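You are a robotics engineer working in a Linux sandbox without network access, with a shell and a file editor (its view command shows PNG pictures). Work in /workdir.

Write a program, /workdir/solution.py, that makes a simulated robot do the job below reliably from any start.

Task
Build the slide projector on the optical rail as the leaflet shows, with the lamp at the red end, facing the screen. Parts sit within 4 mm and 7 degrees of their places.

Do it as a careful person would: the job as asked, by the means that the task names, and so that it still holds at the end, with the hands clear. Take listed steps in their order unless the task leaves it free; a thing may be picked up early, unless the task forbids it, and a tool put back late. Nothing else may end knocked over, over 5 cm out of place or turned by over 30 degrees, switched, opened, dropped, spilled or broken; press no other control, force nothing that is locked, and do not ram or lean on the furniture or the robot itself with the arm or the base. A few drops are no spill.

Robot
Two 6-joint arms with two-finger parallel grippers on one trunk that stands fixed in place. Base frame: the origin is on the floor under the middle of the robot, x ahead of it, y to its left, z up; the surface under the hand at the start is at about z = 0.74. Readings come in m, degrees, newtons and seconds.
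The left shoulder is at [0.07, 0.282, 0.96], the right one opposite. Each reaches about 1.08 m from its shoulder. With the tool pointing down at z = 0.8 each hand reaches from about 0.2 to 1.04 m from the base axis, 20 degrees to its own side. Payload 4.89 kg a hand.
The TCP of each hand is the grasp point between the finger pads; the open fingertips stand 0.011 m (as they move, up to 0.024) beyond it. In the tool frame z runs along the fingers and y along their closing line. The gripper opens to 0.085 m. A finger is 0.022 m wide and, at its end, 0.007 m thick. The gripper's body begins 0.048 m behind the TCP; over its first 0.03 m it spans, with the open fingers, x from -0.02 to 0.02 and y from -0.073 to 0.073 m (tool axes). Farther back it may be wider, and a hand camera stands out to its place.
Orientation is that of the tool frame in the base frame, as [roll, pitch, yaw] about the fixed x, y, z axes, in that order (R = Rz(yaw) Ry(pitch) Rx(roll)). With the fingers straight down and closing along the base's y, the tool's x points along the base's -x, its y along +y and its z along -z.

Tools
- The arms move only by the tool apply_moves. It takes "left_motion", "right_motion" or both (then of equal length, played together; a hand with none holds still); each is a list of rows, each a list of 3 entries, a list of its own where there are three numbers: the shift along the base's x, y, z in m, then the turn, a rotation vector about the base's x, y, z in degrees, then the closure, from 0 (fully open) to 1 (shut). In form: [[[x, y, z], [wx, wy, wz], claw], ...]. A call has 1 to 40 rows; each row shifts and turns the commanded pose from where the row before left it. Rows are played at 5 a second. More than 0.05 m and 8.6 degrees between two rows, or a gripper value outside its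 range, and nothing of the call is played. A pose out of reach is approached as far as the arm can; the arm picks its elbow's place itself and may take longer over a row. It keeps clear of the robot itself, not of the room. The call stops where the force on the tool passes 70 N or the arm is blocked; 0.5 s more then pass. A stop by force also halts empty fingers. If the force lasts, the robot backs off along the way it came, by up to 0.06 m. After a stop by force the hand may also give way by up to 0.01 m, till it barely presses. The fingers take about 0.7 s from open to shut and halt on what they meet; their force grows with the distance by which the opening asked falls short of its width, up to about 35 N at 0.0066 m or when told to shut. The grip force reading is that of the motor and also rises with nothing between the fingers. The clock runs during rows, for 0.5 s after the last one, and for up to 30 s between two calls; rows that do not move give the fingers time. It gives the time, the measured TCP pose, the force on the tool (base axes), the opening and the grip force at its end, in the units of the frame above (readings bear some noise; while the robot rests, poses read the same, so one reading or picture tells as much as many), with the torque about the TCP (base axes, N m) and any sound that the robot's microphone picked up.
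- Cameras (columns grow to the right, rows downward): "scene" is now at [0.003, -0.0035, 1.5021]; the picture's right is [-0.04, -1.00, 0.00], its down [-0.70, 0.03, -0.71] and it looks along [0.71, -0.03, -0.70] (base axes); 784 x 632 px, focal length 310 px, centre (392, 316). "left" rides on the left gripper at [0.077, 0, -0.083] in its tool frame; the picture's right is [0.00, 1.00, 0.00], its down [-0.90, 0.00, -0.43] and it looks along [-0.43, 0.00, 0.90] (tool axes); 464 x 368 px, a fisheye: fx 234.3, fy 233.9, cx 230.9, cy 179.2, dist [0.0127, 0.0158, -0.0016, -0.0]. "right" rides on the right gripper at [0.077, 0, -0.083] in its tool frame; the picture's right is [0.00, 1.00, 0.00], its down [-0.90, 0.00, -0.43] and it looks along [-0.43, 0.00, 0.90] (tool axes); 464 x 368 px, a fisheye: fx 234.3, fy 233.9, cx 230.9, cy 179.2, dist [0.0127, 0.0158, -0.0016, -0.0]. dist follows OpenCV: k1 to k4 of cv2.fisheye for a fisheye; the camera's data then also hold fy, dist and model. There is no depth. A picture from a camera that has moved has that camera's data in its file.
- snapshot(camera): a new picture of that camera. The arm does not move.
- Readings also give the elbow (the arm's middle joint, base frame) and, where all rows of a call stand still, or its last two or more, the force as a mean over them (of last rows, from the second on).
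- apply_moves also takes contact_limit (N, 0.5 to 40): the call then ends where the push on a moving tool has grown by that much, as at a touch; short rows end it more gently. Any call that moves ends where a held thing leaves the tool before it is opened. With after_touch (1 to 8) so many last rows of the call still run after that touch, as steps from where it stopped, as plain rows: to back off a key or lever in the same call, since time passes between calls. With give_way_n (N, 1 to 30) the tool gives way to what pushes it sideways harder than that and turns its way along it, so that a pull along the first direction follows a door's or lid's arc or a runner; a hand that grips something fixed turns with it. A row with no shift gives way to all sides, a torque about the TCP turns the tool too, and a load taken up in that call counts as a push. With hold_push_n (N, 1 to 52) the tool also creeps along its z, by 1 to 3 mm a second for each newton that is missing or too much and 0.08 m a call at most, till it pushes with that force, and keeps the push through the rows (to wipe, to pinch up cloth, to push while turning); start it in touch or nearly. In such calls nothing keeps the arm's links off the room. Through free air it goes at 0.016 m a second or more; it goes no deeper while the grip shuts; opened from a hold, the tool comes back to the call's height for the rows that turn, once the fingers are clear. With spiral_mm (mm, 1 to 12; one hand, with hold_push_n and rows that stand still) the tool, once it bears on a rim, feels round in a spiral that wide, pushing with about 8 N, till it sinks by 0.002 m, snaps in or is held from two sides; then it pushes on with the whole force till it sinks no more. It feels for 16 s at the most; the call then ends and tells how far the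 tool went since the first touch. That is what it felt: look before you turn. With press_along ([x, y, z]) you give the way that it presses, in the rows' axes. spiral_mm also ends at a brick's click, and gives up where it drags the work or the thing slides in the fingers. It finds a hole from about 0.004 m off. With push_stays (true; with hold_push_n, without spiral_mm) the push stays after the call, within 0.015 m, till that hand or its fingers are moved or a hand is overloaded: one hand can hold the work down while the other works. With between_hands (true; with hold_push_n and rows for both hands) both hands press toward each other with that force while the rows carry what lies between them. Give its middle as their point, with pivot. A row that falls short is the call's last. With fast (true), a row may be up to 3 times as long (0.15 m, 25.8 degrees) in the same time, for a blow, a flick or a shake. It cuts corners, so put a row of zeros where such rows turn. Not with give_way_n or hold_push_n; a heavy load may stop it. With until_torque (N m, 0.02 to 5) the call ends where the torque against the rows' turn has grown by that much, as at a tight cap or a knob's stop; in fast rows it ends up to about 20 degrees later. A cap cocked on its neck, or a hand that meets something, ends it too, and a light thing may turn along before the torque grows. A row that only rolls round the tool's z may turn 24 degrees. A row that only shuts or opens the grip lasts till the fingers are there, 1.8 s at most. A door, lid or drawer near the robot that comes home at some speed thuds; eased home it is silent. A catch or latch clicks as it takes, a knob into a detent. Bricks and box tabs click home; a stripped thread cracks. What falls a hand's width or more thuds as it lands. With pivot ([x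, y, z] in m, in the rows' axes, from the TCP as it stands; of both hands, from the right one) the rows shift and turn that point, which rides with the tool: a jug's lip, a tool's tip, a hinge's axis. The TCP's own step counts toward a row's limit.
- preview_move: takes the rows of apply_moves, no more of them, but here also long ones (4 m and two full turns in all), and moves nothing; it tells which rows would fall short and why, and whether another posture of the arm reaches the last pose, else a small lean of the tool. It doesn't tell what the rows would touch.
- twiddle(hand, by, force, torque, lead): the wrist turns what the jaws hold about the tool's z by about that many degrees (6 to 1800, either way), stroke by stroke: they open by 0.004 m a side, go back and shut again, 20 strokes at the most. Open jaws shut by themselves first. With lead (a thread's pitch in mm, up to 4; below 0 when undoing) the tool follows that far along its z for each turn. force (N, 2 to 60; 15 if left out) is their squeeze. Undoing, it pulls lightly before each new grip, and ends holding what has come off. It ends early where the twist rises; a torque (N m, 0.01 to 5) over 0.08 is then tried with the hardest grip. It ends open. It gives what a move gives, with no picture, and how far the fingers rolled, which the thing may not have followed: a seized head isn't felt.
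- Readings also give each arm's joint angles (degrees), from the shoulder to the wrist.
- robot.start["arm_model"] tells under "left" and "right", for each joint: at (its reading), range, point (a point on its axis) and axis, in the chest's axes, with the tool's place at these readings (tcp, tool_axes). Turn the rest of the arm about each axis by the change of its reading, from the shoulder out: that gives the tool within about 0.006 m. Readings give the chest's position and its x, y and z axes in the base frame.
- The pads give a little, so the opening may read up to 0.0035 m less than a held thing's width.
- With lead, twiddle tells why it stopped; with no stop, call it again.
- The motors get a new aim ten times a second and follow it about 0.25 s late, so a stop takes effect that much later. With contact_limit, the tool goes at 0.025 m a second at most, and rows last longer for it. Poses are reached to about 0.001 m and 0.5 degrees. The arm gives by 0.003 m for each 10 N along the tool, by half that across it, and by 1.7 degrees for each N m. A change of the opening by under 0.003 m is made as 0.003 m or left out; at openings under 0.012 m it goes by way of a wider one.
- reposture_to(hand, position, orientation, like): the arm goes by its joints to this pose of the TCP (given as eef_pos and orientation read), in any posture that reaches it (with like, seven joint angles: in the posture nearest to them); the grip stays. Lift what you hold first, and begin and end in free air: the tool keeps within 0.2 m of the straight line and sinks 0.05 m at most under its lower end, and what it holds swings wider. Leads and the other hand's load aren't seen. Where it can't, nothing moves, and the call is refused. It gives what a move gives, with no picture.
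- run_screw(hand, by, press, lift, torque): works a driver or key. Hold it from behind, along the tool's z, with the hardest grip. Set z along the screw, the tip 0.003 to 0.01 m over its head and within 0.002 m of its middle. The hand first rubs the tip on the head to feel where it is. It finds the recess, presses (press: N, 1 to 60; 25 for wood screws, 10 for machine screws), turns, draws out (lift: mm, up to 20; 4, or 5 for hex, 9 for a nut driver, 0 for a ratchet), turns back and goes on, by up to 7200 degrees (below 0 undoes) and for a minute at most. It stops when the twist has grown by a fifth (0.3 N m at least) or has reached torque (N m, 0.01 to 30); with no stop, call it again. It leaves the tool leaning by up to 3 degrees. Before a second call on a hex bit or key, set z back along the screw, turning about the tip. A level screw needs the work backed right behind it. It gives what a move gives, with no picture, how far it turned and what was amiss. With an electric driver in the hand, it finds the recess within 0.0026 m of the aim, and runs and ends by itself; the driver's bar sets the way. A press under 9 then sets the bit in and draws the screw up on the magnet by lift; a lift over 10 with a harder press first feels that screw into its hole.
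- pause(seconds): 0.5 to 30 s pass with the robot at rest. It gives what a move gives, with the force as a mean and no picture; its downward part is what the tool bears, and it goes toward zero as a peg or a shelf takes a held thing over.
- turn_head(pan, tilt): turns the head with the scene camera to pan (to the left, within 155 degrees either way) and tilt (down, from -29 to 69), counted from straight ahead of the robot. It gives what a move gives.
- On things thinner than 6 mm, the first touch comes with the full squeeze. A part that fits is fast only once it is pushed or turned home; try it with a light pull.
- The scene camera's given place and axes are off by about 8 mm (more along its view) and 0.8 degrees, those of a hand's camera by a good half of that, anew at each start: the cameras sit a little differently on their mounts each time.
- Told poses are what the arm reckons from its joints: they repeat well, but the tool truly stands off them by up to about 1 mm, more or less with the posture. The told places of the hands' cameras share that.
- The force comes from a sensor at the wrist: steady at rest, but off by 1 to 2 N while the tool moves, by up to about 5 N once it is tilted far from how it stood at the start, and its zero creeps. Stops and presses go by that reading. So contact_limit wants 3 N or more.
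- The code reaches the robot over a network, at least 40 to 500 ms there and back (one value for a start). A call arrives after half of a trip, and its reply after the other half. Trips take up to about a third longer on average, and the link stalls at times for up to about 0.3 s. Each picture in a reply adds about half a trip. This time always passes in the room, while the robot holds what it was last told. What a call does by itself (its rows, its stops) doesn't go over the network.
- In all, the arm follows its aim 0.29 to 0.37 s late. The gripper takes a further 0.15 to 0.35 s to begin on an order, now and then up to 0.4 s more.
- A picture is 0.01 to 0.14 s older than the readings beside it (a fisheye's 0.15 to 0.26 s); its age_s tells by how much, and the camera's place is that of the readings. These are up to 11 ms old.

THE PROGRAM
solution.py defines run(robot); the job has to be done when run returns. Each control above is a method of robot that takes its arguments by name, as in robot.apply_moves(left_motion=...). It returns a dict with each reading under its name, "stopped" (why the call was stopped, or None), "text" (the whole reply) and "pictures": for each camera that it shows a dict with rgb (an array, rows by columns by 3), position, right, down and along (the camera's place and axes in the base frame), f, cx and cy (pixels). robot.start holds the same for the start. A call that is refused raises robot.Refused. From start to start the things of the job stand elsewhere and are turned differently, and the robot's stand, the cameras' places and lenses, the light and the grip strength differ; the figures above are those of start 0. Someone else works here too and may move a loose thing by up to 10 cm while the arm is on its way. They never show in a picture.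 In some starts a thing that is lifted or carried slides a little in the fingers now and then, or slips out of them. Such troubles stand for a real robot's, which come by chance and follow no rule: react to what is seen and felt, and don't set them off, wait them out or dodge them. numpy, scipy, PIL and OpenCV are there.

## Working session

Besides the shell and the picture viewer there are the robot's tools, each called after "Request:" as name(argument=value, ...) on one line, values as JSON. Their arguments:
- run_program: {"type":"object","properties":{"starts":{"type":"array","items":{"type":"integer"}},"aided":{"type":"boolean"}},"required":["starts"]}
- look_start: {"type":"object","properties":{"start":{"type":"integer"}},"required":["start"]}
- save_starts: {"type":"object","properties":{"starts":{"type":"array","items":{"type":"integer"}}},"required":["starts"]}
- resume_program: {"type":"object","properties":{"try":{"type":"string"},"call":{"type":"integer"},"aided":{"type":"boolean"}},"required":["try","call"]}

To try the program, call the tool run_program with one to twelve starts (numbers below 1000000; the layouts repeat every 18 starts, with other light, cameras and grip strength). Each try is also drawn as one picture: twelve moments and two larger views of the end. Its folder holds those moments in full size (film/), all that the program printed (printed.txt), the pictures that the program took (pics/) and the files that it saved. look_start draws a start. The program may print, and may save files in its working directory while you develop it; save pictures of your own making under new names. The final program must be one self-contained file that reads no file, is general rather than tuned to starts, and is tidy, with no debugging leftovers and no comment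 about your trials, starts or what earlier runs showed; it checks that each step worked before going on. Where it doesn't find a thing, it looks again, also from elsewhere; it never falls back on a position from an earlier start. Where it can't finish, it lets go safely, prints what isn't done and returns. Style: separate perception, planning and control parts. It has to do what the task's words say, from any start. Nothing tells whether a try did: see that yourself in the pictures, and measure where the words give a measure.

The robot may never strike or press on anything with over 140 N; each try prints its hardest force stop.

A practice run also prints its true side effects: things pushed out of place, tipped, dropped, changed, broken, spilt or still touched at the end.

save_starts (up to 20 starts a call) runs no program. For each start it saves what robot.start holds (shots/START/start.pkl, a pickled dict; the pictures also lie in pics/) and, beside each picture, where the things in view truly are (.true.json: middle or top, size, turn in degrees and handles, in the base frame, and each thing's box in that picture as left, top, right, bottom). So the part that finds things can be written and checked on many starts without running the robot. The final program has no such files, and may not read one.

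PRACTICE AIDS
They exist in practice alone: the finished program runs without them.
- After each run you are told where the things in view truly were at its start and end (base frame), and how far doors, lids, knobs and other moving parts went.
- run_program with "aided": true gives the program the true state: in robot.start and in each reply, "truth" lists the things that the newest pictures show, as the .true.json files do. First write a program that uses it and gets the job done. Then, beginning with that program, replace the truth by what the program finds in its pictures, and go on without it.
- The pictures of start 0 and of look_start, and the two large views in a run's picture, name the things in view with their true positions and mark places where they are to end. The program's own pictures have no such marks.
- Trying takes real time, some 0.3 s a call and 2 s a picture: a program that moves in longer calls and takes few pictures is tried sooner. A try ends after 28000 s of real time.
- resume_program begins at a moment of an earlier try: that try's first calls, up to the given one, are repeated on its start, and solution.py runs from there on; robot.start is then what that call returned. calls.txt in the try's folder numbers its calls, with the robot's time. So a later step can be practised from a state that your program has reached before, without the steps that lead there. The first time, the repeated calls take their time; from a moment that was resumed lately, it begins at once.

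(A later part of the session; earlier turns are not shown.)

View /workdir/v/sc0.png

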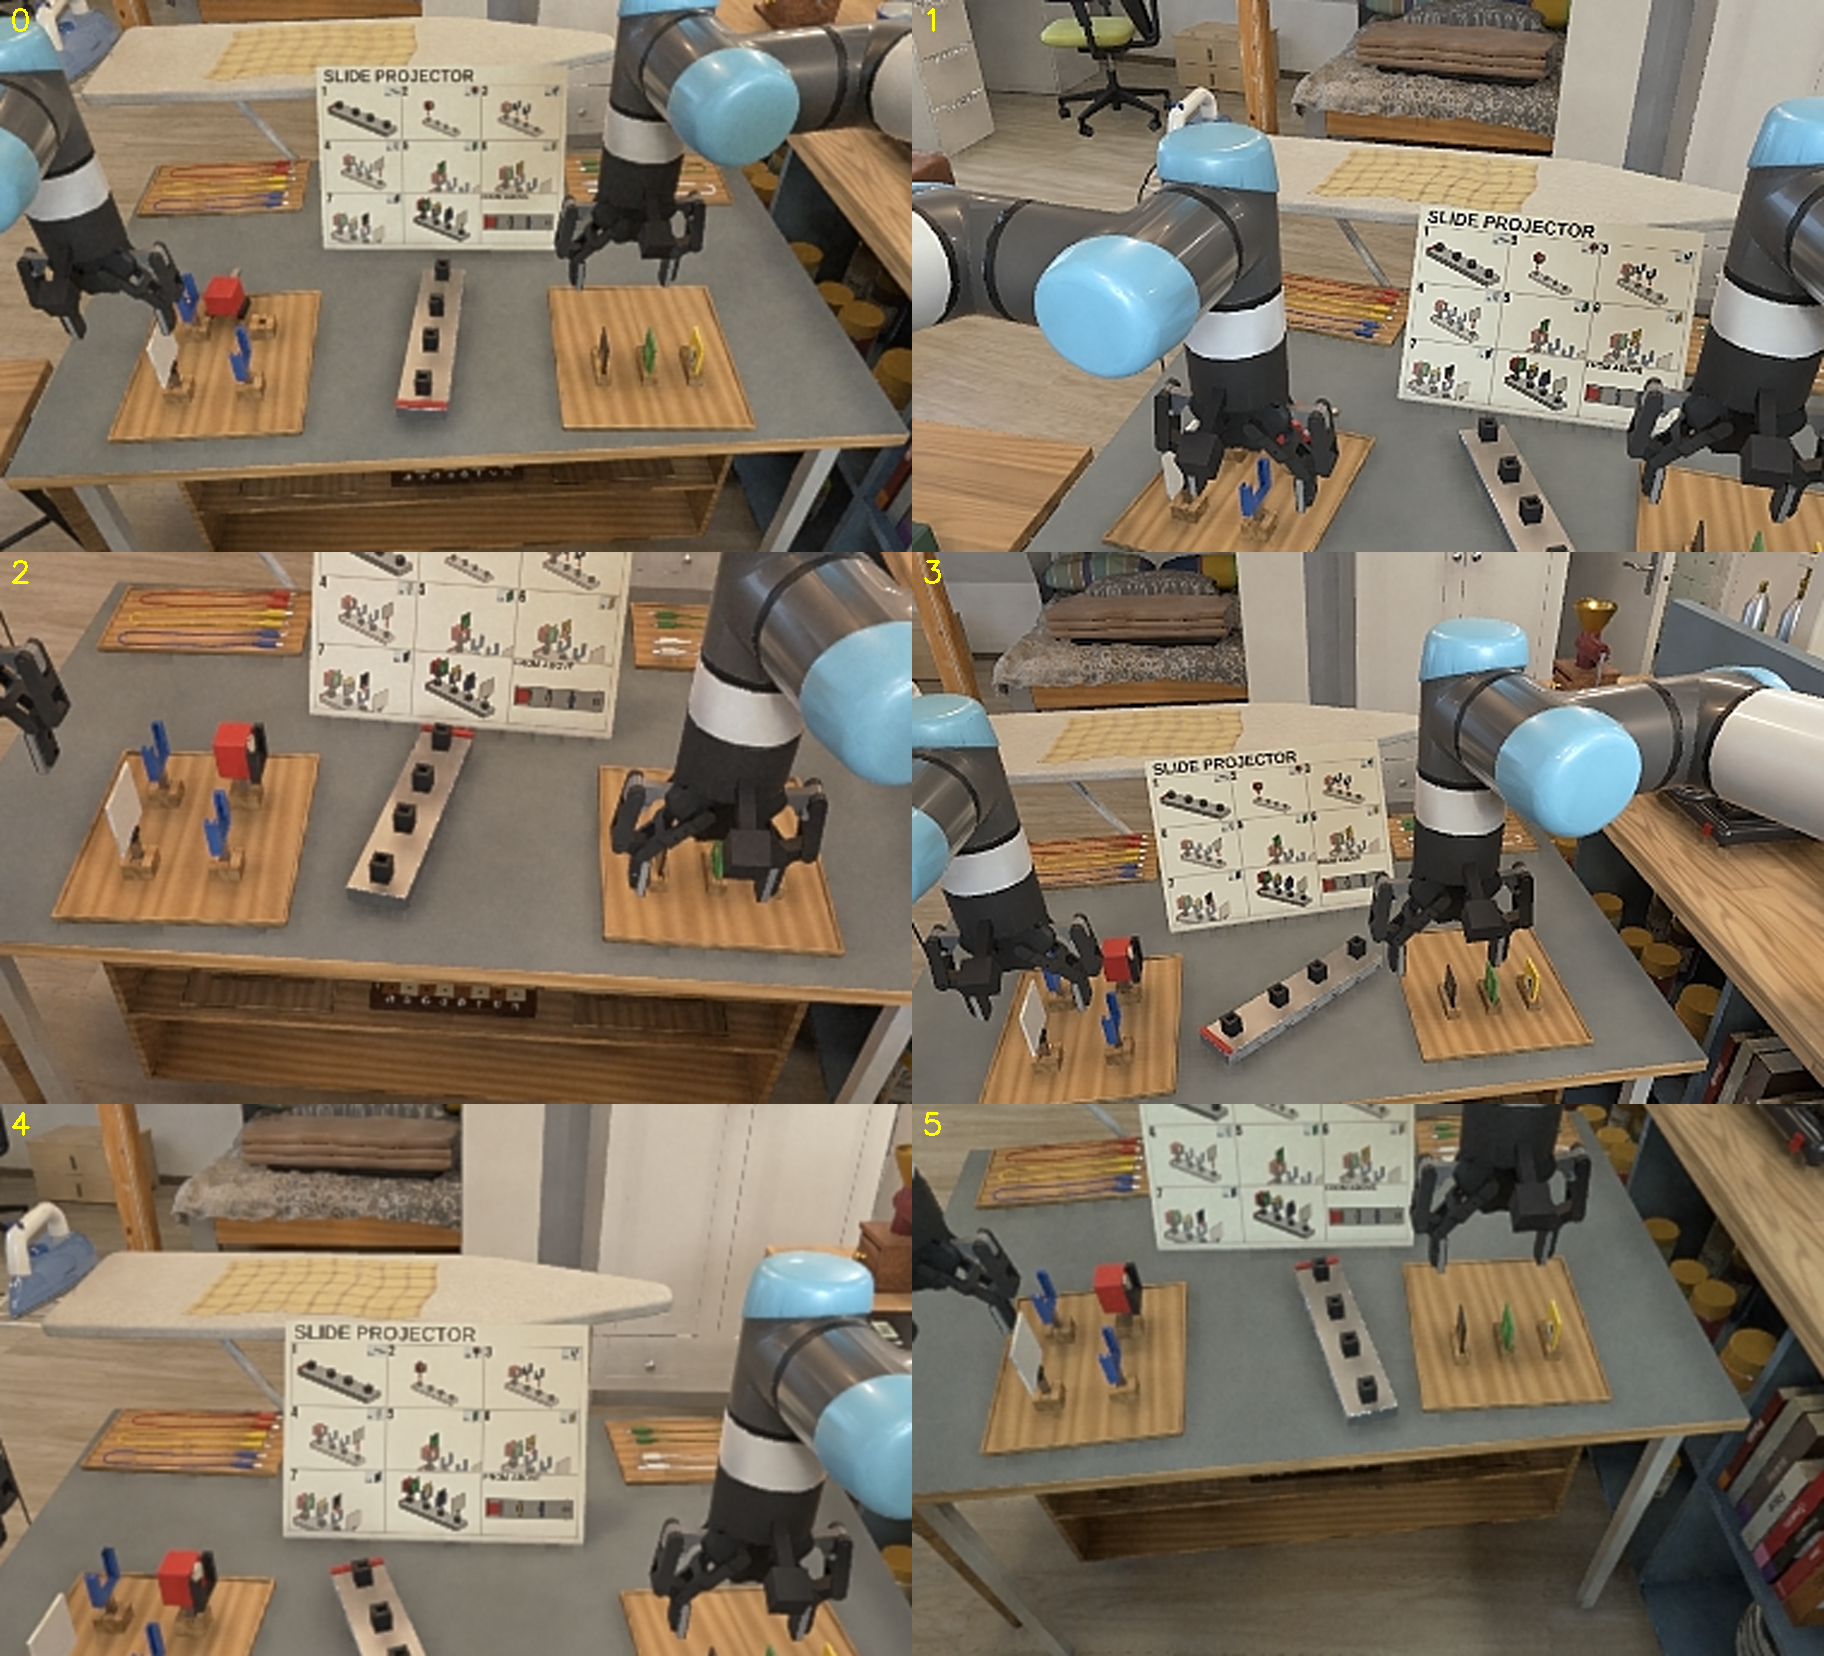

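View /workdir/v/sc1.png

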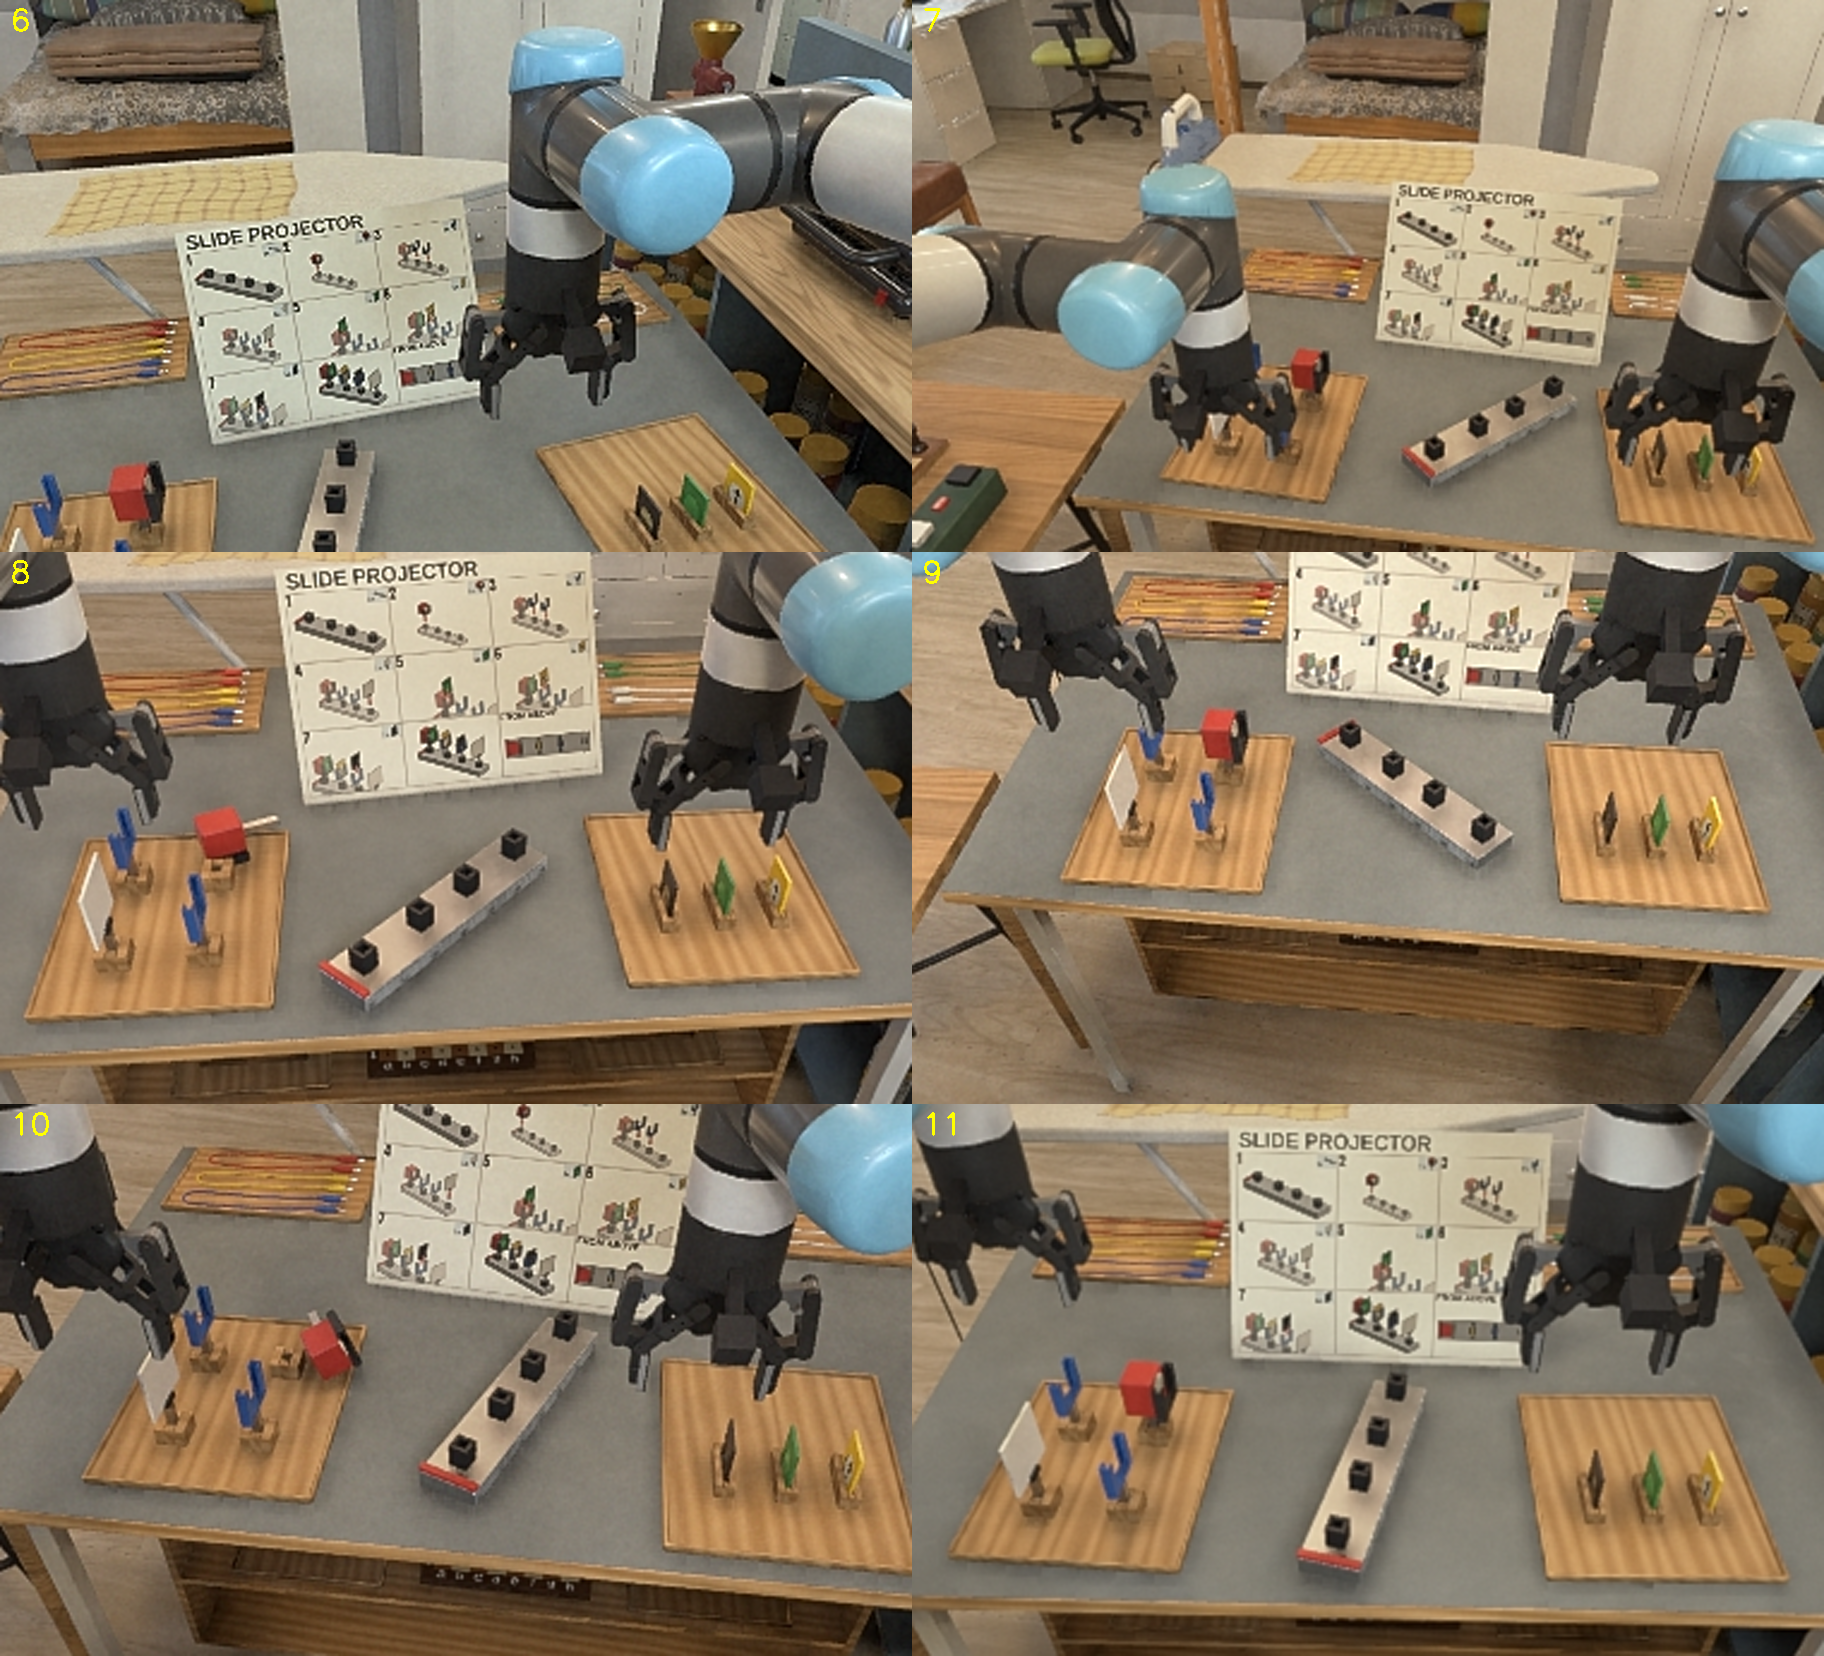

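View /workdir/v/sc2.png

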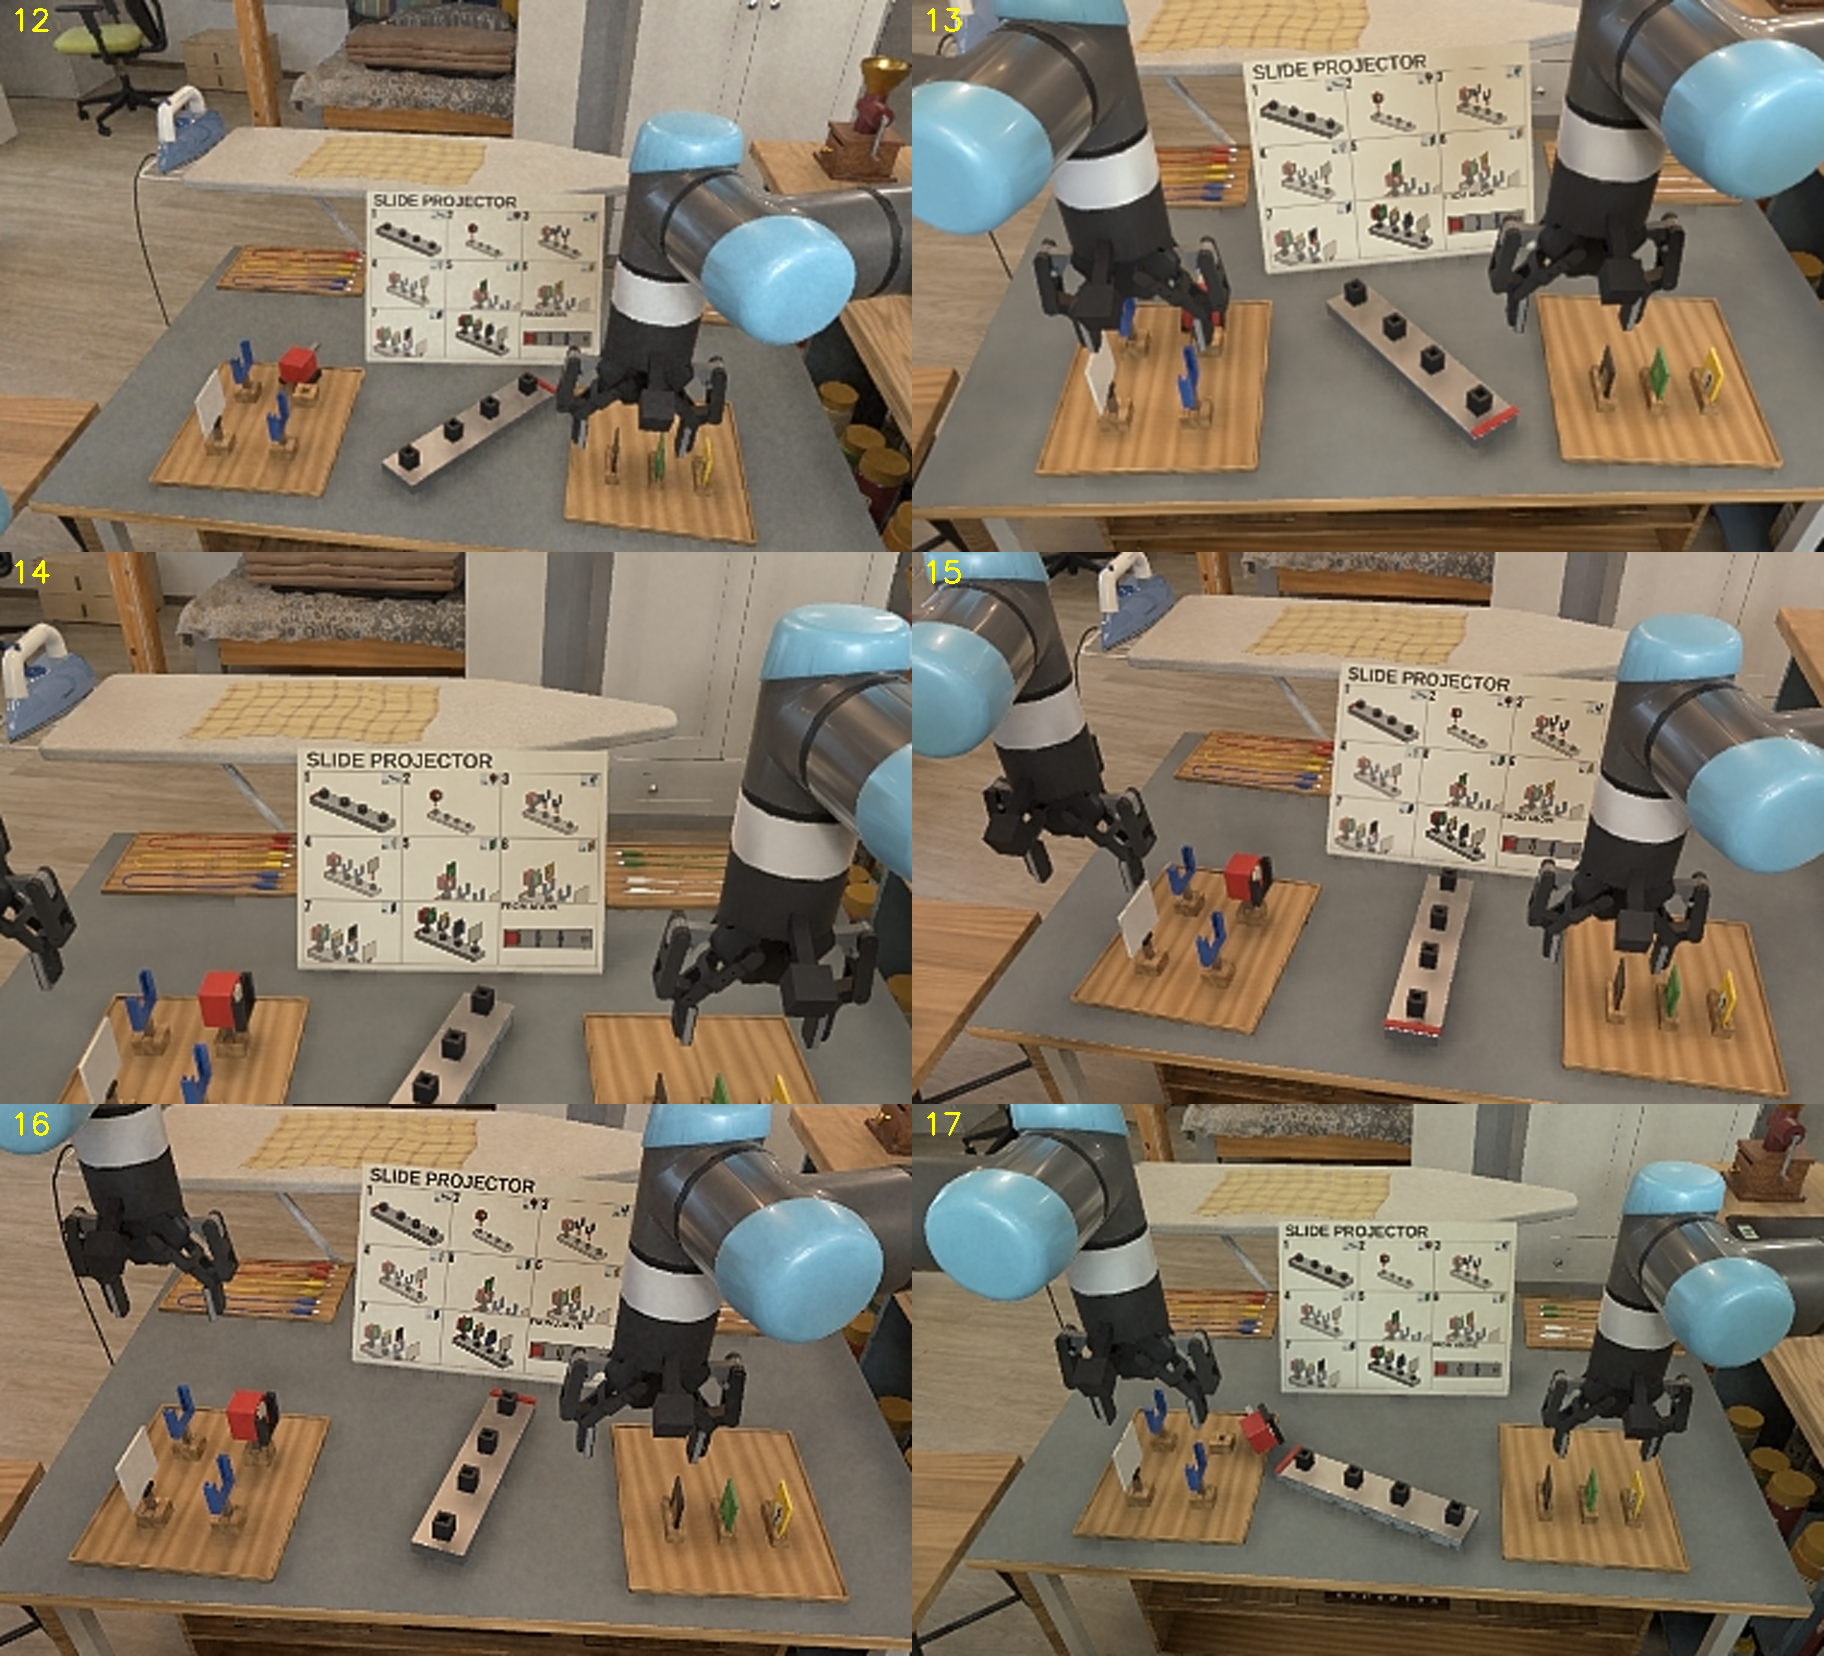

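Request:
look_start(start=2)

```text
time: 0.0
left_eef_pos: [0.5785, 0.4033, 1.0706]
left_orientation: [180.0, 0.1, -180.0]
left_force: [0.0, 0.0, 0.0]
left_ft_torque: [0.0, 0.0, 0.0]
left_opening: 0.0851
left_gripper_force: 0.0
left_joint angles: [-13.1, 2.1, 0.0, 98.5, 100.7, 90.0, -13.1]
left_elbow: [0.077, 0.4169, 1.3849]
right_eef_pos: [0.5407, -0.1482, 1.0101]
right_orientation: [179.9, 0.0, 180.0]
right_force: [0.0, 0.0, 0.0]
right_ft_torque: [0.0, 0.0, 0.0]
right_opening: 0.0851
right_gripper_force: 0.1
right_joint angles: [15.4, 8.8, 0.0, 100.2, 109.1, 89.9, 15.4]
right_elbow: [0.1211, -0.396, 1.3799]
chest position: [0.0, -0.0001, 0.9599]
chest axes: [[1.0, -0.0002, 0.0], [0.0002, 1.0, 0.0], [0.0, 0.0, 1.0]]
head pan, tilt: [3.8, 45.4]
pictures: runs/002_start2/pics/000_scene.png, runs/002_start2/pics/000_right.png, runs/002_start2/pics/000_left.png
```

```bash
cd /workdir; cat > /tmp/a.py <<'E'
import json,pickle,numpy as np
np.set_printoptions(precision=4,suppress=True)
from scipy.spatial.transform import Rotation as Ro
for s in range(18):
    d=pickle.load(open(f'shots/{s}/start.pkl','rb'))
    p=d['pictures']
    print(s,p['scene']['rgb'].shape,p['scene']['f'],p['scene']['cx'],p['scene']['cy'],list(p['scene'].keys()) if s==0 else '')
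    for h in('left','right'):
        c=p[h];R=Ro.from_euler('xyz',d[h+'_orientation'],degrees=True).as_matrix()
        print('    ',c['rgb'].shape,c['f'],c.get('fy'),c['cx'],c['cy'],c.get('dist'),R.T@(c['position']-np.array(d[h+'_eef_pos'])),R.T@c['along'])
print(p['left'])
E
python3 /tmp/a.py
```

```text
0 (632, 784, 3) 309.9 392.0 316.0 ['position', 'right', 'down', 'along', 'f', 'cx', 'cy', 'age_s', 'rgb']
     (368, 464, 3) 234.3 233.9 230.9 179.2 [ 0.0127  0.0158 -0.0016 -0.    ] [ 0.0774  0.0002 -0.0829] [-0.4289  0.0006  0.9033]
     (368, 464, 3) 234.3 233.9 230.9 179.2 [ 0.0127  0.0158 -0.0016 -0.    ] [ 0.0776 -0.0001 -0.0836] [-0.4305 -0.0009  0.9026]
1 (632, 784, 3) 353.5 392.0 316.0 
     (368, 464, 3) 234.3 233.9 230.9 179.2 [ 0.0127  0.0158 -0.0016 -0.    ] [ 0.0782  0.0001 -0.0827] [-0.4308  0.0015  0.9025]
     (368, 464, 3) 234.3 233.9 230.9 179.2 [ 0.0127  0.0158 -0.0016 -0.    ] [ 0.0777 -0.     -0.0835] [-0.4314  0.0019  0.9022]
2 (632, 784, 3) 404.4 392.0 316.0 
     (368, 464, 3) 234.3 233.9 230.9 179.2 [ 0.0127  0.0158 -0.0016 -0.    ] [ 0.0774  0.0003 -0.0831] [-0.4298  0.0014  0.903 ]
     (368, 464, 3) 234.3 233.9 230.9 179.2 [ 0.0127  0.0158 -0.0016 -0.    ] [ 0.0778  0.     -0.0833] [-0.4302  0.      0.9028]
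3 (632, 784, 3) 309.4 392.0 316.0 
     (368, 464, 3) 234.3 233.9 230.9 179.2 [ 0.0127  0.0158 -0.0016 -0.    ] [ 0.0771  0.0002 -0.083 ] [-0.4296 -0.0006  0.9031]
     (368, 464, 3) 234.3 233.9 230.9 179.2 [ 0.0127  0.0158 -0.0016 -0.    ] [ 0.0775  0.     -0.0834] [-0.4291 -0.0011  0.9033]
4 (632, 784, 3) 390.9 392.0 316.0 
     (368, 464, 3) 234.3 233.9 230.9 179.2 [ 0.0127  0.0158 -0.0016 -0.    ] [ 0.0772  0.0002 -0.0832] [-0.4299  0.0018  0.9029]
     (368, 464, 3) 234.3 233.9 230.9 179.2 [ 0.0127  0.0158 -0.0016 -0.    ] [ 0.078  -0.0003 -0.0836] [-0.4308  0.0014  0.9024]
5 (632, 784, 3) 300.7 392.0 316.0 
     (368, 464, 3) 234.3 233.9 230.9 179.2 [ 0.0127  0.0158 -0.0016 -0.    ] [ 0.0772  0.     -0.0831] [-0.4301  0.0006  0.9028]
     (368, 464, 3) 234.3 233.9 230.9 179.2 [ 0.0127  0.0158 -0.0016 -0.    ] [ 0.0777  0.0001 -0.0835] [-0.4302  0.0012  0.9027]
6 (632, 784, 3) 356.8 392.0 316.0 
     (368, 464, 3) 234.3 233.9 230.9 179.2 [ 0.0127  0.0158 -0.0016 -0.    ] [ 0.0772  0.0002 -0.0831] [-0.4309  0.0001  0.9024]
     (368, 464, 3) 234.3 233.9 230.9 179.2 [ 0.0127  0.0158 -0.0016 -0.    ] [ 0.0776 -0.0003 -0.0835] [-0.431   0.0014  0.9023]
7 (632, 784, 3) 295.0 392.0 316.0 
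     (368, 464, 3) 234.3 233.9 230.9 179.2 [ 0.0127  0.0158 -0.0016 -0.    ] [ 0.0774  0.0004 -0.0828] [-0.4295  0.0006  0.903 ]
     (368, 464, 3) 234.3 233.9 230.9 179.2 [ 0.0127  0.0158 -0.0016 -0.    ] [ 0.0777 -0.0003 -0.0834] [-0.4291  0.0005  0.9032]
8 (632, 784, 3) 396.6 392.0 316.0 
     (368, 464, 3) 234.3 233.9 230.9 179.2 [ 0.0127  0.0158 -0.0016 -0.    ] [ 0.0772  0.     -0.0835] [-0.4326  0.0018  0.9017]
     (368, 464, 3) 234.3 233.9 230.9 179.2 [ 0.0127  0.0158 -0.0016 -0.    ] [ 0.0775  0.0003 -0.0834] [-0.4316  0.0019  0.9021]
9 (632, 784, 3) 322.5 392.0 316.0 
     (368, 464, 3) 234.3 233.9 230.9 179.2 [ 0.0127  0.0158 -0.0016 -0.    ] [ 0.077   0.0003 -0.0832] [-0.4302  0.0018  0.9028]
     (368, 464, 3) 234.3 233.9 230.9 179.2 [ 0.0127  0.0158 -0.0016 -0.    ] [ 0.0777  0.0001 -0.0834] [-0.4311  0.0016  0.9023]
10 (632, 784, 3) 402.5 392.0 316.0 
     (368, 464, 3) 234.3 233.9 230.9 179.2 [ 0.0127  0.0158 -0.0016 -0.    ] [ 0.0772  0.0003 -0.083 ] [-0.43   -0.0003  0.9028]
     (368, 464, 3) 234.3 233.9 230.9 179.2 [ 0.0127  0.0158 -0.0016 -0.    ] [ 0.0775 -0.0002 -0.0835] [-0.4298  0.0004  0.9029]
11 (632, 784, 3) 374.4 392.0 316.0 
     (368, 464, 3) 234.3 233.9 230.9 179.2 [ 0.0127  0.0158 -0.0016 -0.    ] [ 0.0774  0.0005 -0.083 ] [-0.4296 -0.0017  0.903 ]
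     (368, 464, 3) 234.3 233.9 230.9 179.2 [ 0.0127  0.0158 -0.0016 -0.    ] [ 0.0776  0.     -0.0835] [-0.4299 -0.0013  0.9029]
12 (632, 784, 3) 309.9 392.0 316.0 
     (368, 464, 3) 234.3 233.9 230.9 179.2 [ 0.0127  0.0158 -0.0016 -0.    ] [ 0.0773  0.0004 -0.0831] [-0.4322  0.0013  0.9017]
     (368, 464, 3) 234.3 233.9 230.9 179.2 [ 0.0127  0.0158 -0.0016 -0.    ] [ 0.0775  0.     -0.0835] [-0.4312  0.0003  0.9023]
13 (632, 784, 3) 340.1 392.0 316.0 
     (368, 464, 3) 234.3 233.9 230.9 179.2 [ 0.0127  0.0158 -0.0016 -0.    ] [ 0.0771  0.0003 -0.0828] [-0.4297 -0.0001  0.903 ]
     (368, 464, 3) 234.3 233.9 230.9 179.2 [ 0.0127  0.0158 -0.0016 -0.    ] [ 0.0774  0.0001 -0.0835] [-0.4306 -0.0002  0.9026]
14 (632, 784, 3) 383.4 392.0 316.0 
     (368, 464, 3) 234.3 233.9 230.9 179.2 [ 0.0127  0.0158 -0.0016 -0.    ] [ 0.0772  0.0002 -0.0832] [-0.4308 -0.0007  0.9024]
     (368, 464, 3) 234.3 233.9 230.9 179.2 [ 0.0127  0.0158 -0.0016 -0.    ] [ 0.0777  0.0002 -0.0836] [-0.4311 -0.0012  0.9023]
15 (632, 784, 3) 323.2 392.0 316.0 
     (368, 464, 3) 234.3 233.9 230.9 179.2 [ 0.0127  0.0158 -0.0016 -0.    ] [ 0.0773  0.0003 -0.083 ] [-0.4315  0.0003  0.9021]
     (368, 464, 3) 234.3 233.9 230.9 179.2 [ 0.0127  0.0158 -0.0016 -0.    ] [ 0.0777 -0.0002 -0.0835] [-0.4311  0.0018  0.9023]
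16 (632, 784, 3) 341.8 392.0 316.0 
     (368, 464, 3) 234.3 233.9 230.9 179.2 [ 0.0127  0.0158 -0.0016 -0.    ] [ 0.0772  0.0003 -0.0835] [-0.4298  0.0005  0.9029]
     (368, 464, 3) 234.3 233.9 230.9 179.2 [ 0.0127  0.0158 -0.0016 -0.    ] [ 0.0777  0.     -0.0835] [-0.4304  0.0003  0.9026]
17 (632, 784, 3) 296.6 392.0 316.0 
     (368, 464, 3) 234.3 233.9 230.9 179.2 [ 0.0127  0.0158 -0.0016 -0.    ] [ 0.0773  0.0004 -0.0832] [-0.4292 -0.0002  0.9032]
     (368, 464, 3) 234.3 233.9 230.9 179.2 [ 0.0127  0.0158 -0.0016 -0.    ] [ 0.0775  0.     -0.0837] [-0.4301 -0.0008  0.9028]
{'position': array([0.4701, 0.2785, 1.172 ]), 'right': array([ 0.0019,  1.    , -0.0001]), 'down': array([ 0.9032, -0.0017,  0.4292]), 'along': array([ 0.4292, -0.0009, -0.9032]), 'f': 234.3, 'cx': 230.9, 'cy': 179.2, 'fy': 233.9, 'dist': array([ 0.0127,  0.0158, -0.0016, -0.    ]), 'model': 'fisheye', 'age_s': 0.221, 'rgb': array([[[0, 0, 0],
        [0, 0, 0],
        [0, 0, 0],
        ...,
        [1, 2, 1],
        [1, 1, 2],
        [0, 0, 0]],

       [[0, 0, 0],
        [0, 0, 0],
        [0, 0, 0],
        ...,
        [0, 0, 0],
        [1, 1, 2],
        [0, 0, 1]],

       [[0, 0, 0],
        [0, 0, 0],
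        [0, 0, 0],
        ...,
        [0, 0, 0],
        [0, 0, 0],
        [0, 0, 0]],

       ...,

       [[0, 0, 0],
        [0, 0, 0],
        [0, 0, 0],
        ...,
        [1, 0, 1],
        [0, 0, 0],
        [0, 1, 0]],

       [[1, 1, 1],
        [0, 0, 0],
        [0, 0, 0],
        ...,
        [1, 0, 0],
        [0, 0, 0],
        [0, 0, 0]],

       [[0, 0, 0],
        [0, 0, 0],
        [0, 0, 0],
        ...,
        [2, 1, 1],
        [2, 1, 1],
        [0, 0, 0]]], shape=(368, 464, 3), dtype=uint8)}
```

View /workdir/runs/002_start2/pics/000_scene.png

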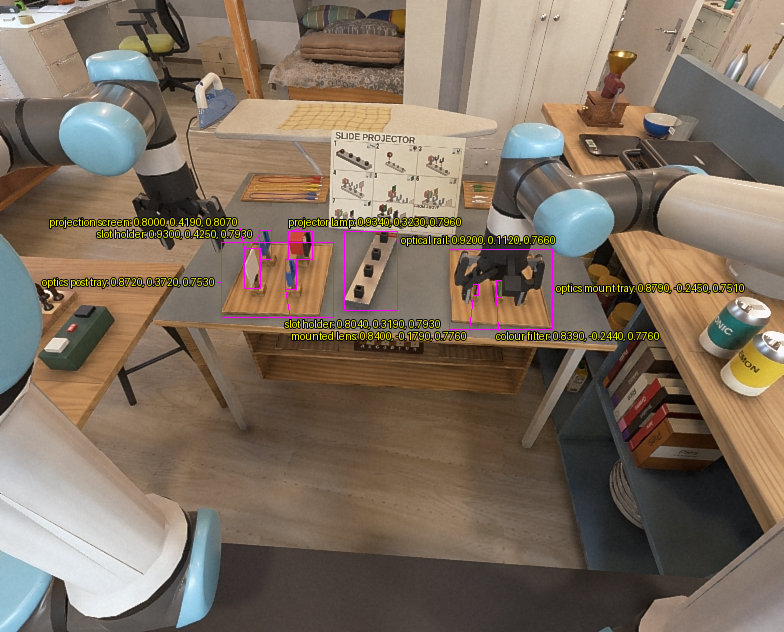

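```bash
cd /workdir; mkdir -p dev; cat > dev/base.py <<'E'
import numpy as np, cv2, pickle
from scipy.spatial.transform import Rotation as Ro
np.set_printoptions(precision=4,suppress=True,linewidth=160)
def Rz(a): return Ro.from_euler('z',a,degrees=True).as_matrix()
def Ry(a): return Ro.from_euler('y',a,degrees=True).as_matrix()
def Rx(a): return Ro.from_euler('x',a,degrees=True).as_matrix()
DOWN=np.diag([-1.,1,-1])
CAMP=np.array([0.0773,0,-0.0832]); CAMA=np.array([-0.43,0,0.9028])
class Bot:
    def __init__(s,robot):
        s.r=robot; s.last=robot.start
        s.cmd={h:s.pose(h) for h in('left','right')}
        s.claw={h:0. for h in('left','right')}
        s.log=[]
    def pose(s,h):
        return np.array(s.last[h+'_eef_pos']),Ro.from_euler('xyz',s.last[h+'_orientation'],degrees=True).as_matrix()
    def go(s,h,p=None,R=None,claw=None,step=0.04,ang=8,hold=1,**kw):
        p0,R0=s.cmd[h]
        p=p0 if p is None else np.array(p,float); R=R0 if R is None else R
        if claw is not None: s.claw[h]=claw
        w=Ro.from_matrix(R@R0.T).as_rotvec(degrees=True)
        n=int(max(1,np.ceil(np.linalg.norm(p-p0)/step),np.ceil(np.linalg.norm(w)/ang)))
        rows=[[list((p-p0)/n),list(w/n),s.claw[h]]]*n+[[[0,0,0],[0,0,0],s.claw[h]]]*hold
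        s.cmd[h]=(p,R)
        for i in range(0,len(rows),40):
            s.last=s.r.apply_moves(**{h+'_motion':rows[i:i+40]},**kw)
            if s.last['stopped']:
                print('STOP',s.last['stopped']); s.cmd[h]=s.pose(h); break
        q,Q=s.pose(h)
        e=np.linalg.norm(q-p)
        if e>0.003: print('off',q-p, s.last['text'][:600]); s.cmd[h]=s.pose(h)
        return s.last
    def snap(s,cam,tag=''):
        r=s.r.snapshot(camera=cam)
        d=dict(r['pictures'][cam]); d['tag']=tag; d['cam']=cam
        d['read']={k:v for k,v in r.items() if k!='pictures'}
        d['last']={k:v for k,v in s.last.items() if k!='pictures'}
        s.log.append(d); return d
    def look(s,h,target,yaw,pitch,dist,tag=''):
        R=Rz(yaw)@Ry(-pitch)@DOWN
        p=np.array(target)-R@(CAMP+CAMA*dist)
        s.go(h,p,R,hold=2); return s.snap(h,tag)
    def save(s,n='log.pkl'): pickle.dump(s.log,open(n,'wb'))
E
cat > dev/e1.py <<'E'
def run(robot):
    b=Bot(robot)
    print(robot.start.get('truth'))
    print([a for a in dir(robot) if not a.startswith('_')])
    r=b.go('right',[0.55,-0.4,1.05])
    print(r['text']); print(r.keys(), r['pictures'].keys())
    d=b.snap('scene'); print(d['read'])
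    b.go('left',[0.7,0.1,1.05])
    b.look('left',[1.17,0.06,0.88],0,45,0.33)
    for z in (0.97,0.88,0.81):
        for y in (0.18,0.06,-0.06):
            b.look('left',[1.12+(z-0.74)*0.35,y,z],0,40 if z>0.85 else 25,0.17)
    b.go('left',[0.85,0.1,1.0],DOWN)
    b.look('left',[0.92,0.112,0.78],0,0,0.25)
    b.look('left',[0.80,0.135,0.79],0,0,0.14)
    b.look('left',[0.80,0.135,0.79],0,-25,0.15)
    b.go('left',[0.85,0.2,1.0],DOWN)
    L=[0.934, 0.323, 0.82]
    b.look('left',L,0,0,0.18)
    b.look('left',L,45,0,0.17)
    b.look('left',L,90,0,0.17)
    b.look('left',L,90,25,0.17)
    b.look('left',L,90,-25,0.17)
    L=[0.804, 0.319, 0.81]
    b.go('left',[0.8,0.25,0.98])
    b.look('left',L,90,25,0.16)
    b.look('left',L,45,25,0.16)
    b.look('left',L,0,0,0.19)
    b.look('left',[0.8,0.419,0.82],0,10,0.2)
    b.look('left',[0.8,0.419,0.82],-60,10,0.2)
    b.go('left',[0.6,0.45,1.05],DOWN)
    L=[0.839, -0.244, 0.78]
    b.look('right',L,0,0,0.2)
    b.look('right',L,0,0,0.16)
    b.look('right',L,45,10,0.18)
    b.look('right',[0.838,-0.309,0.78],90,25,0.16)
    b.look('right',L,0,0,0.2)
    b.look('right',[0.84,-0.179,0.78],-90,25,0.16)
    b.save()
E
cat dev/base.py dev/e1.py > solution.py
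python3 - <<'E'
import json,numpy as np
c=json.load(open('/workdir/shots/2/pics/000_scene.json'))
def ray(u,v): return np.array(c['along'])+np.array(c['right'])*(u-c['cx'])/c['f']+np.array(c['down'])*(v-c['cy'])/c['f']
P=np.array(c['position'])
pts=[]
for u,v in[(329,228),(454,237)]:
    d=ray(u,v);pts.append(P+d*(0.74-P[2])/d[2]);print(pts[-1])
w=np.linalg.norm(pts[0]-pts[1]);print(w)
for z in np.arange(0.9,1.1,0.02):
    q=[P+ray(u,v)*(z-P[2])/ray(u,v)[2] for u,v in[(332,131),(465,137)]]
    print(z,q,np.linalg.norm(q[0]-q[1]))
E
```

```text
[1.1535523  0.29382208 0.74      ]
[ 1.12801899 -0.12404882  0.74      ]
0.41865025551926055
0.9 [array([1.5671394 , 0.33724857, 0.9       ]), array([ 1.54284571, -0.16467157,  0.9       ])] 0.5025077211549968
0.92 [array([1.51507022, 0.3262205 , 0.92      ]), array([ 1.49158483, -0.15899958,  0.92      ])] 0.48578811639189584
0.9400000000000001 [array([1.46300103, 0.31519243, 0.94      ]), array([ 1.44032395, -0.1533276 ,  0.94      ])] 0.4690685116287949
0.9600000000000001 [array([1.41093184, 0.30416437, 0.96      ]), array([ 1.38906307, -0.14765561,  0.96      ])] 0.452348906865694
0.9800000000000001 [array([1.35886266, 0.2931363 , 0.98      ]), array([ 1.33780219, -0.14198362,  0.98      ])] 0.4356293021025932
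1.0 [array([1.30679347, 0.28210823, 1.        ]), array([ 1.28654131, -0.13631164,  1.        ])] 0.4189096973394924
1.02 [array([1.25472428, 0.27108016, 1.02      ]), array([ 1.23528043, -0.13063965,  1.02      ])] 0.40219009257639154
1.04 [array([1.2026551, 0.2600521, 1.04     ]), array([ 1.18401956, -0.12496766,  1.04      ])] 0.38547048781329063
1.06 [array([1.15058591, 0.24902403, 1.06      ]), array([ 1.13275868, -0.11929567,  1.06      ])] 0.36875088305018977
1.08 [array([1.09851672, 0.23799596, 1.08      ]), array([ 1.0814978 , -0.11362369,  1.08      ])] 0.35203127828708886
1.1 [array([1.04644754, 0.22696789, 1.1       ]), array([ 1.03023692, -0.1079517 ,  1.1       ])] 0.335311673523988
```

```bash
cd /workdir; python3 - <<'E'
s=open('dev/e1.py').read()
s=s.replace("b.look('left',[1.17,0.06,0.88],0,45,0.33)","b.look('left',[1.215,0.08,0.87],0,35,0.33)")
s=s.replace("for z in (0.97,0.88,0.81):","for z in (0.94,0.86,0.79):").replace("(0.18,0.06,-0.06)","(0.22,0.08,-0.05)")
s=s.replace("[1.12+(z-0.74)*0.35,y,z],0,40 if z>0.85 else 25,0.17","[1.14+(z-0.74)*0.58,y,z],0,45 if z>0.85 else 25,0.19")
open('dev/e1.py','w').write(s)
E
cat dev/base.py dev/e1.py > solution.py
```

```text
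(no output)
```

Request:
run_program(starts=[2], aided=true)

```text
start 2: the program ran to its end; ended at 88 s after 65 calls; force stops 0; side effects: none; picture: runs/003_start2/film.png
truly, at the start (base frame, m): optical rail middle [0.92, 0.112, 0.766], turned 169.0 degrees; projector lamp middle [0.934, 0.323, 0.796], turned -88.0 degrees; slot holder middle [0.804, 0.319, 0.793], turned -88.0 degrees; slot holder middle [0.93, 0.425, 0.793], turned -88.0 degrees; projection screen middle [0.8, 0.419, 0.807], turned -88.0 degrees; colour filter middle [0.839, -0.244, 0.776], turned -91.0 degrees; arrow slide middle [0.838, -0.309, 0.776], turned -91.0 degrees; mounted lens middle [0.84, -0.179, 0.776], turned -91.0 degrees; optics mount tray middle [0.879, -0.245, 0.751], turned -91.0 degrees; optics post tray middle [0.872, 0.372, 0.753], turned -88.0 degrees
truly, at the end (base frame, m): optical rail middle [0.92, 0.112, 0.766], turned 169.0 degrees; projector lamp middle [0.934, 0.323, 0.796], turned -88.0 degrees; slot holder middle [0.804, 0.319, 0.793], turned -88.0 degrees; slot holder middle [0.93, 0.425, 0.793], turned -88.0 degrees; projection screen middle [0.8, 0.419, 0.807], turned -88.0 degrees; colour filter middle [0.839, -0.244, 0.776], turned -91.0 degrees; arrow slide middle [0.838, -0.309, 0.776], turned -91.0 degrees; mounted lens middle [0.84, -0.179, 0.776], turned -91.0 degrees; optics mount tray middle [0.879, -0.245, 0.751], turned -91.0 degrees; optics post tray middle [0.872, 0.372, 0.753], turned -88.0 degrees; optics leaflet middle [1.217, 0.066, 0.873], turned -94.0 degrees; clock reset key middle [0.6, 0.81, 0.783], slid to -0.0 (shut 0.0, open 0.003)
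truly, parts that move: black player clock key slides from 0 (shut) to 3 (open) mm: -0 at the start, -0 to -0 on the way, -0 at the end; clock reset key slides from 0 (shut) to 3 (open) mm: -0 at the start, -0 to -0 on the way, -0 at the end
0722] time: 18.1
left_eef_pos: [1.0387, 0.1091, 0.9915]
left_orientation: [-179.5, 36.3, -179.8]
left_force: [-1.0, 0.6, -1.0]
left_ft_torque: [-0.02, -0.2, -0.13]
left_opening: 0.0851
left_gripper_force: 0.1
left_joint angles: [11.7, 77.6, 0.0, 1.2, 114.6, 96.5, 9.6]
left_elbow: [0.4652, 0.329, 1.0509]
left hand out of reach, approached as far as the arm can: row 1 (row 1: joint 3 at its end (1 is at the shoulder); short by 0.032 m and 1.0 degrees)
right_eef_pos: [0.5498, -0.4001, 1.05]
right_orientation: [179.9, 0.0, 180.0]
right_force: [0.0, 0.2, -0.1]
right_ft_torque: [-0.02, 0.0, 0.0]
right_ope
off [-0.0868 -0.1047  0.117 ] time: 19.6
left_eef_pos: [1.0409, 0.1153, 0.9852]
left_orientation: [-179.4, 35.9, -179.8]
left_force: [-1.4, 0.9, -0.4]
left_ft_torque: [-0.06, -0.19, -0.17]
left_opening: 0.0851
left_gripper_force: 0.0
left_joint angles: [11.2, 77.9, 0.0, 1.2, 114.6, 96.0, 9.3]
left_elbow: [0.4661, 0.3329, 1.049]
left hand out of reach, approached as far as the arm can: row 1 (row 1: joint 3 at its end (1 is at the shoulder); short by 0.029 m and 2.0 degrees)
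right_eef_pos: [0.5495, -0.4, 1.0502]
right_orientation: [180.0, 0.1, 180.0]
right_force: [0.2, 0.3, -0.3]
right_ft_torque: [-0.04, 0.04, 0.01]
right_o
off [-0.0864  0.0353  0.1146] time: 21.1
left_eef_pos: [1.0413, 0.1153, 0.9828]
left_orientation: [-179.4, 35.8, -179.8]
left_force: [-1.4, 0.6, -0.7]
left_ft_torque: [0.0, -0.2, -0.14]
left_opening: 0.0851
left_gripper_force: 0.1
left_joint angles: [11.2, 78.0, 0.0, 1.3, 114.6, 96.1, 9.3]
left_elbow: [0.4658, 0.3321, 1.0489]
left hand out of reach, approached as far as the arm can: row 1 (row 1: joint 3 at its end (1 is at the shoulder); short by 0.036 m and 3.0 degrees)
right_eef_pos: [0.5498, -0.4, 1.05]
right_orientation: [180.0, 0.0, 180.0]
right_force: [0.5, 0.2, -0.2]
right_ft_torque: [-0.04, 0.08, -0.01]
right_open
off [-0.0865  0.1634  0.1125] time: 22.6
left_eef_pos: [1.0412, 0.1134, 0.9807]
left_orientation: [-179.4, 35.8, -179.8]
left_force: [-1.2, 0.7, -0.6]
left_ft_torque: [-0.04, -0.17, -0.14]
left_opening: 0.0851
left_gripper_force: 0.0
left_joint angles: [11.3, 78.2, 0.0, 1.2, 114.8, 96.2, 9.4]
left_elbow: [0.4671, 0.3319, 1.0471]
left hand out of reach, approached as far as the arm can: row 1 (row 1: joint 3 at its end (1 is at the shoulder); short by 0.034 m and 2.0 degrees)
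right_eef_pos: [0.5498, -0.4, 1.05]
right_orientation: [179.9, 0.0, 180.0]
right_force: [0.4, 0.2, 0.0]
right_ft_torque: [-0.03, 0.06, 0.0]
right_open
```

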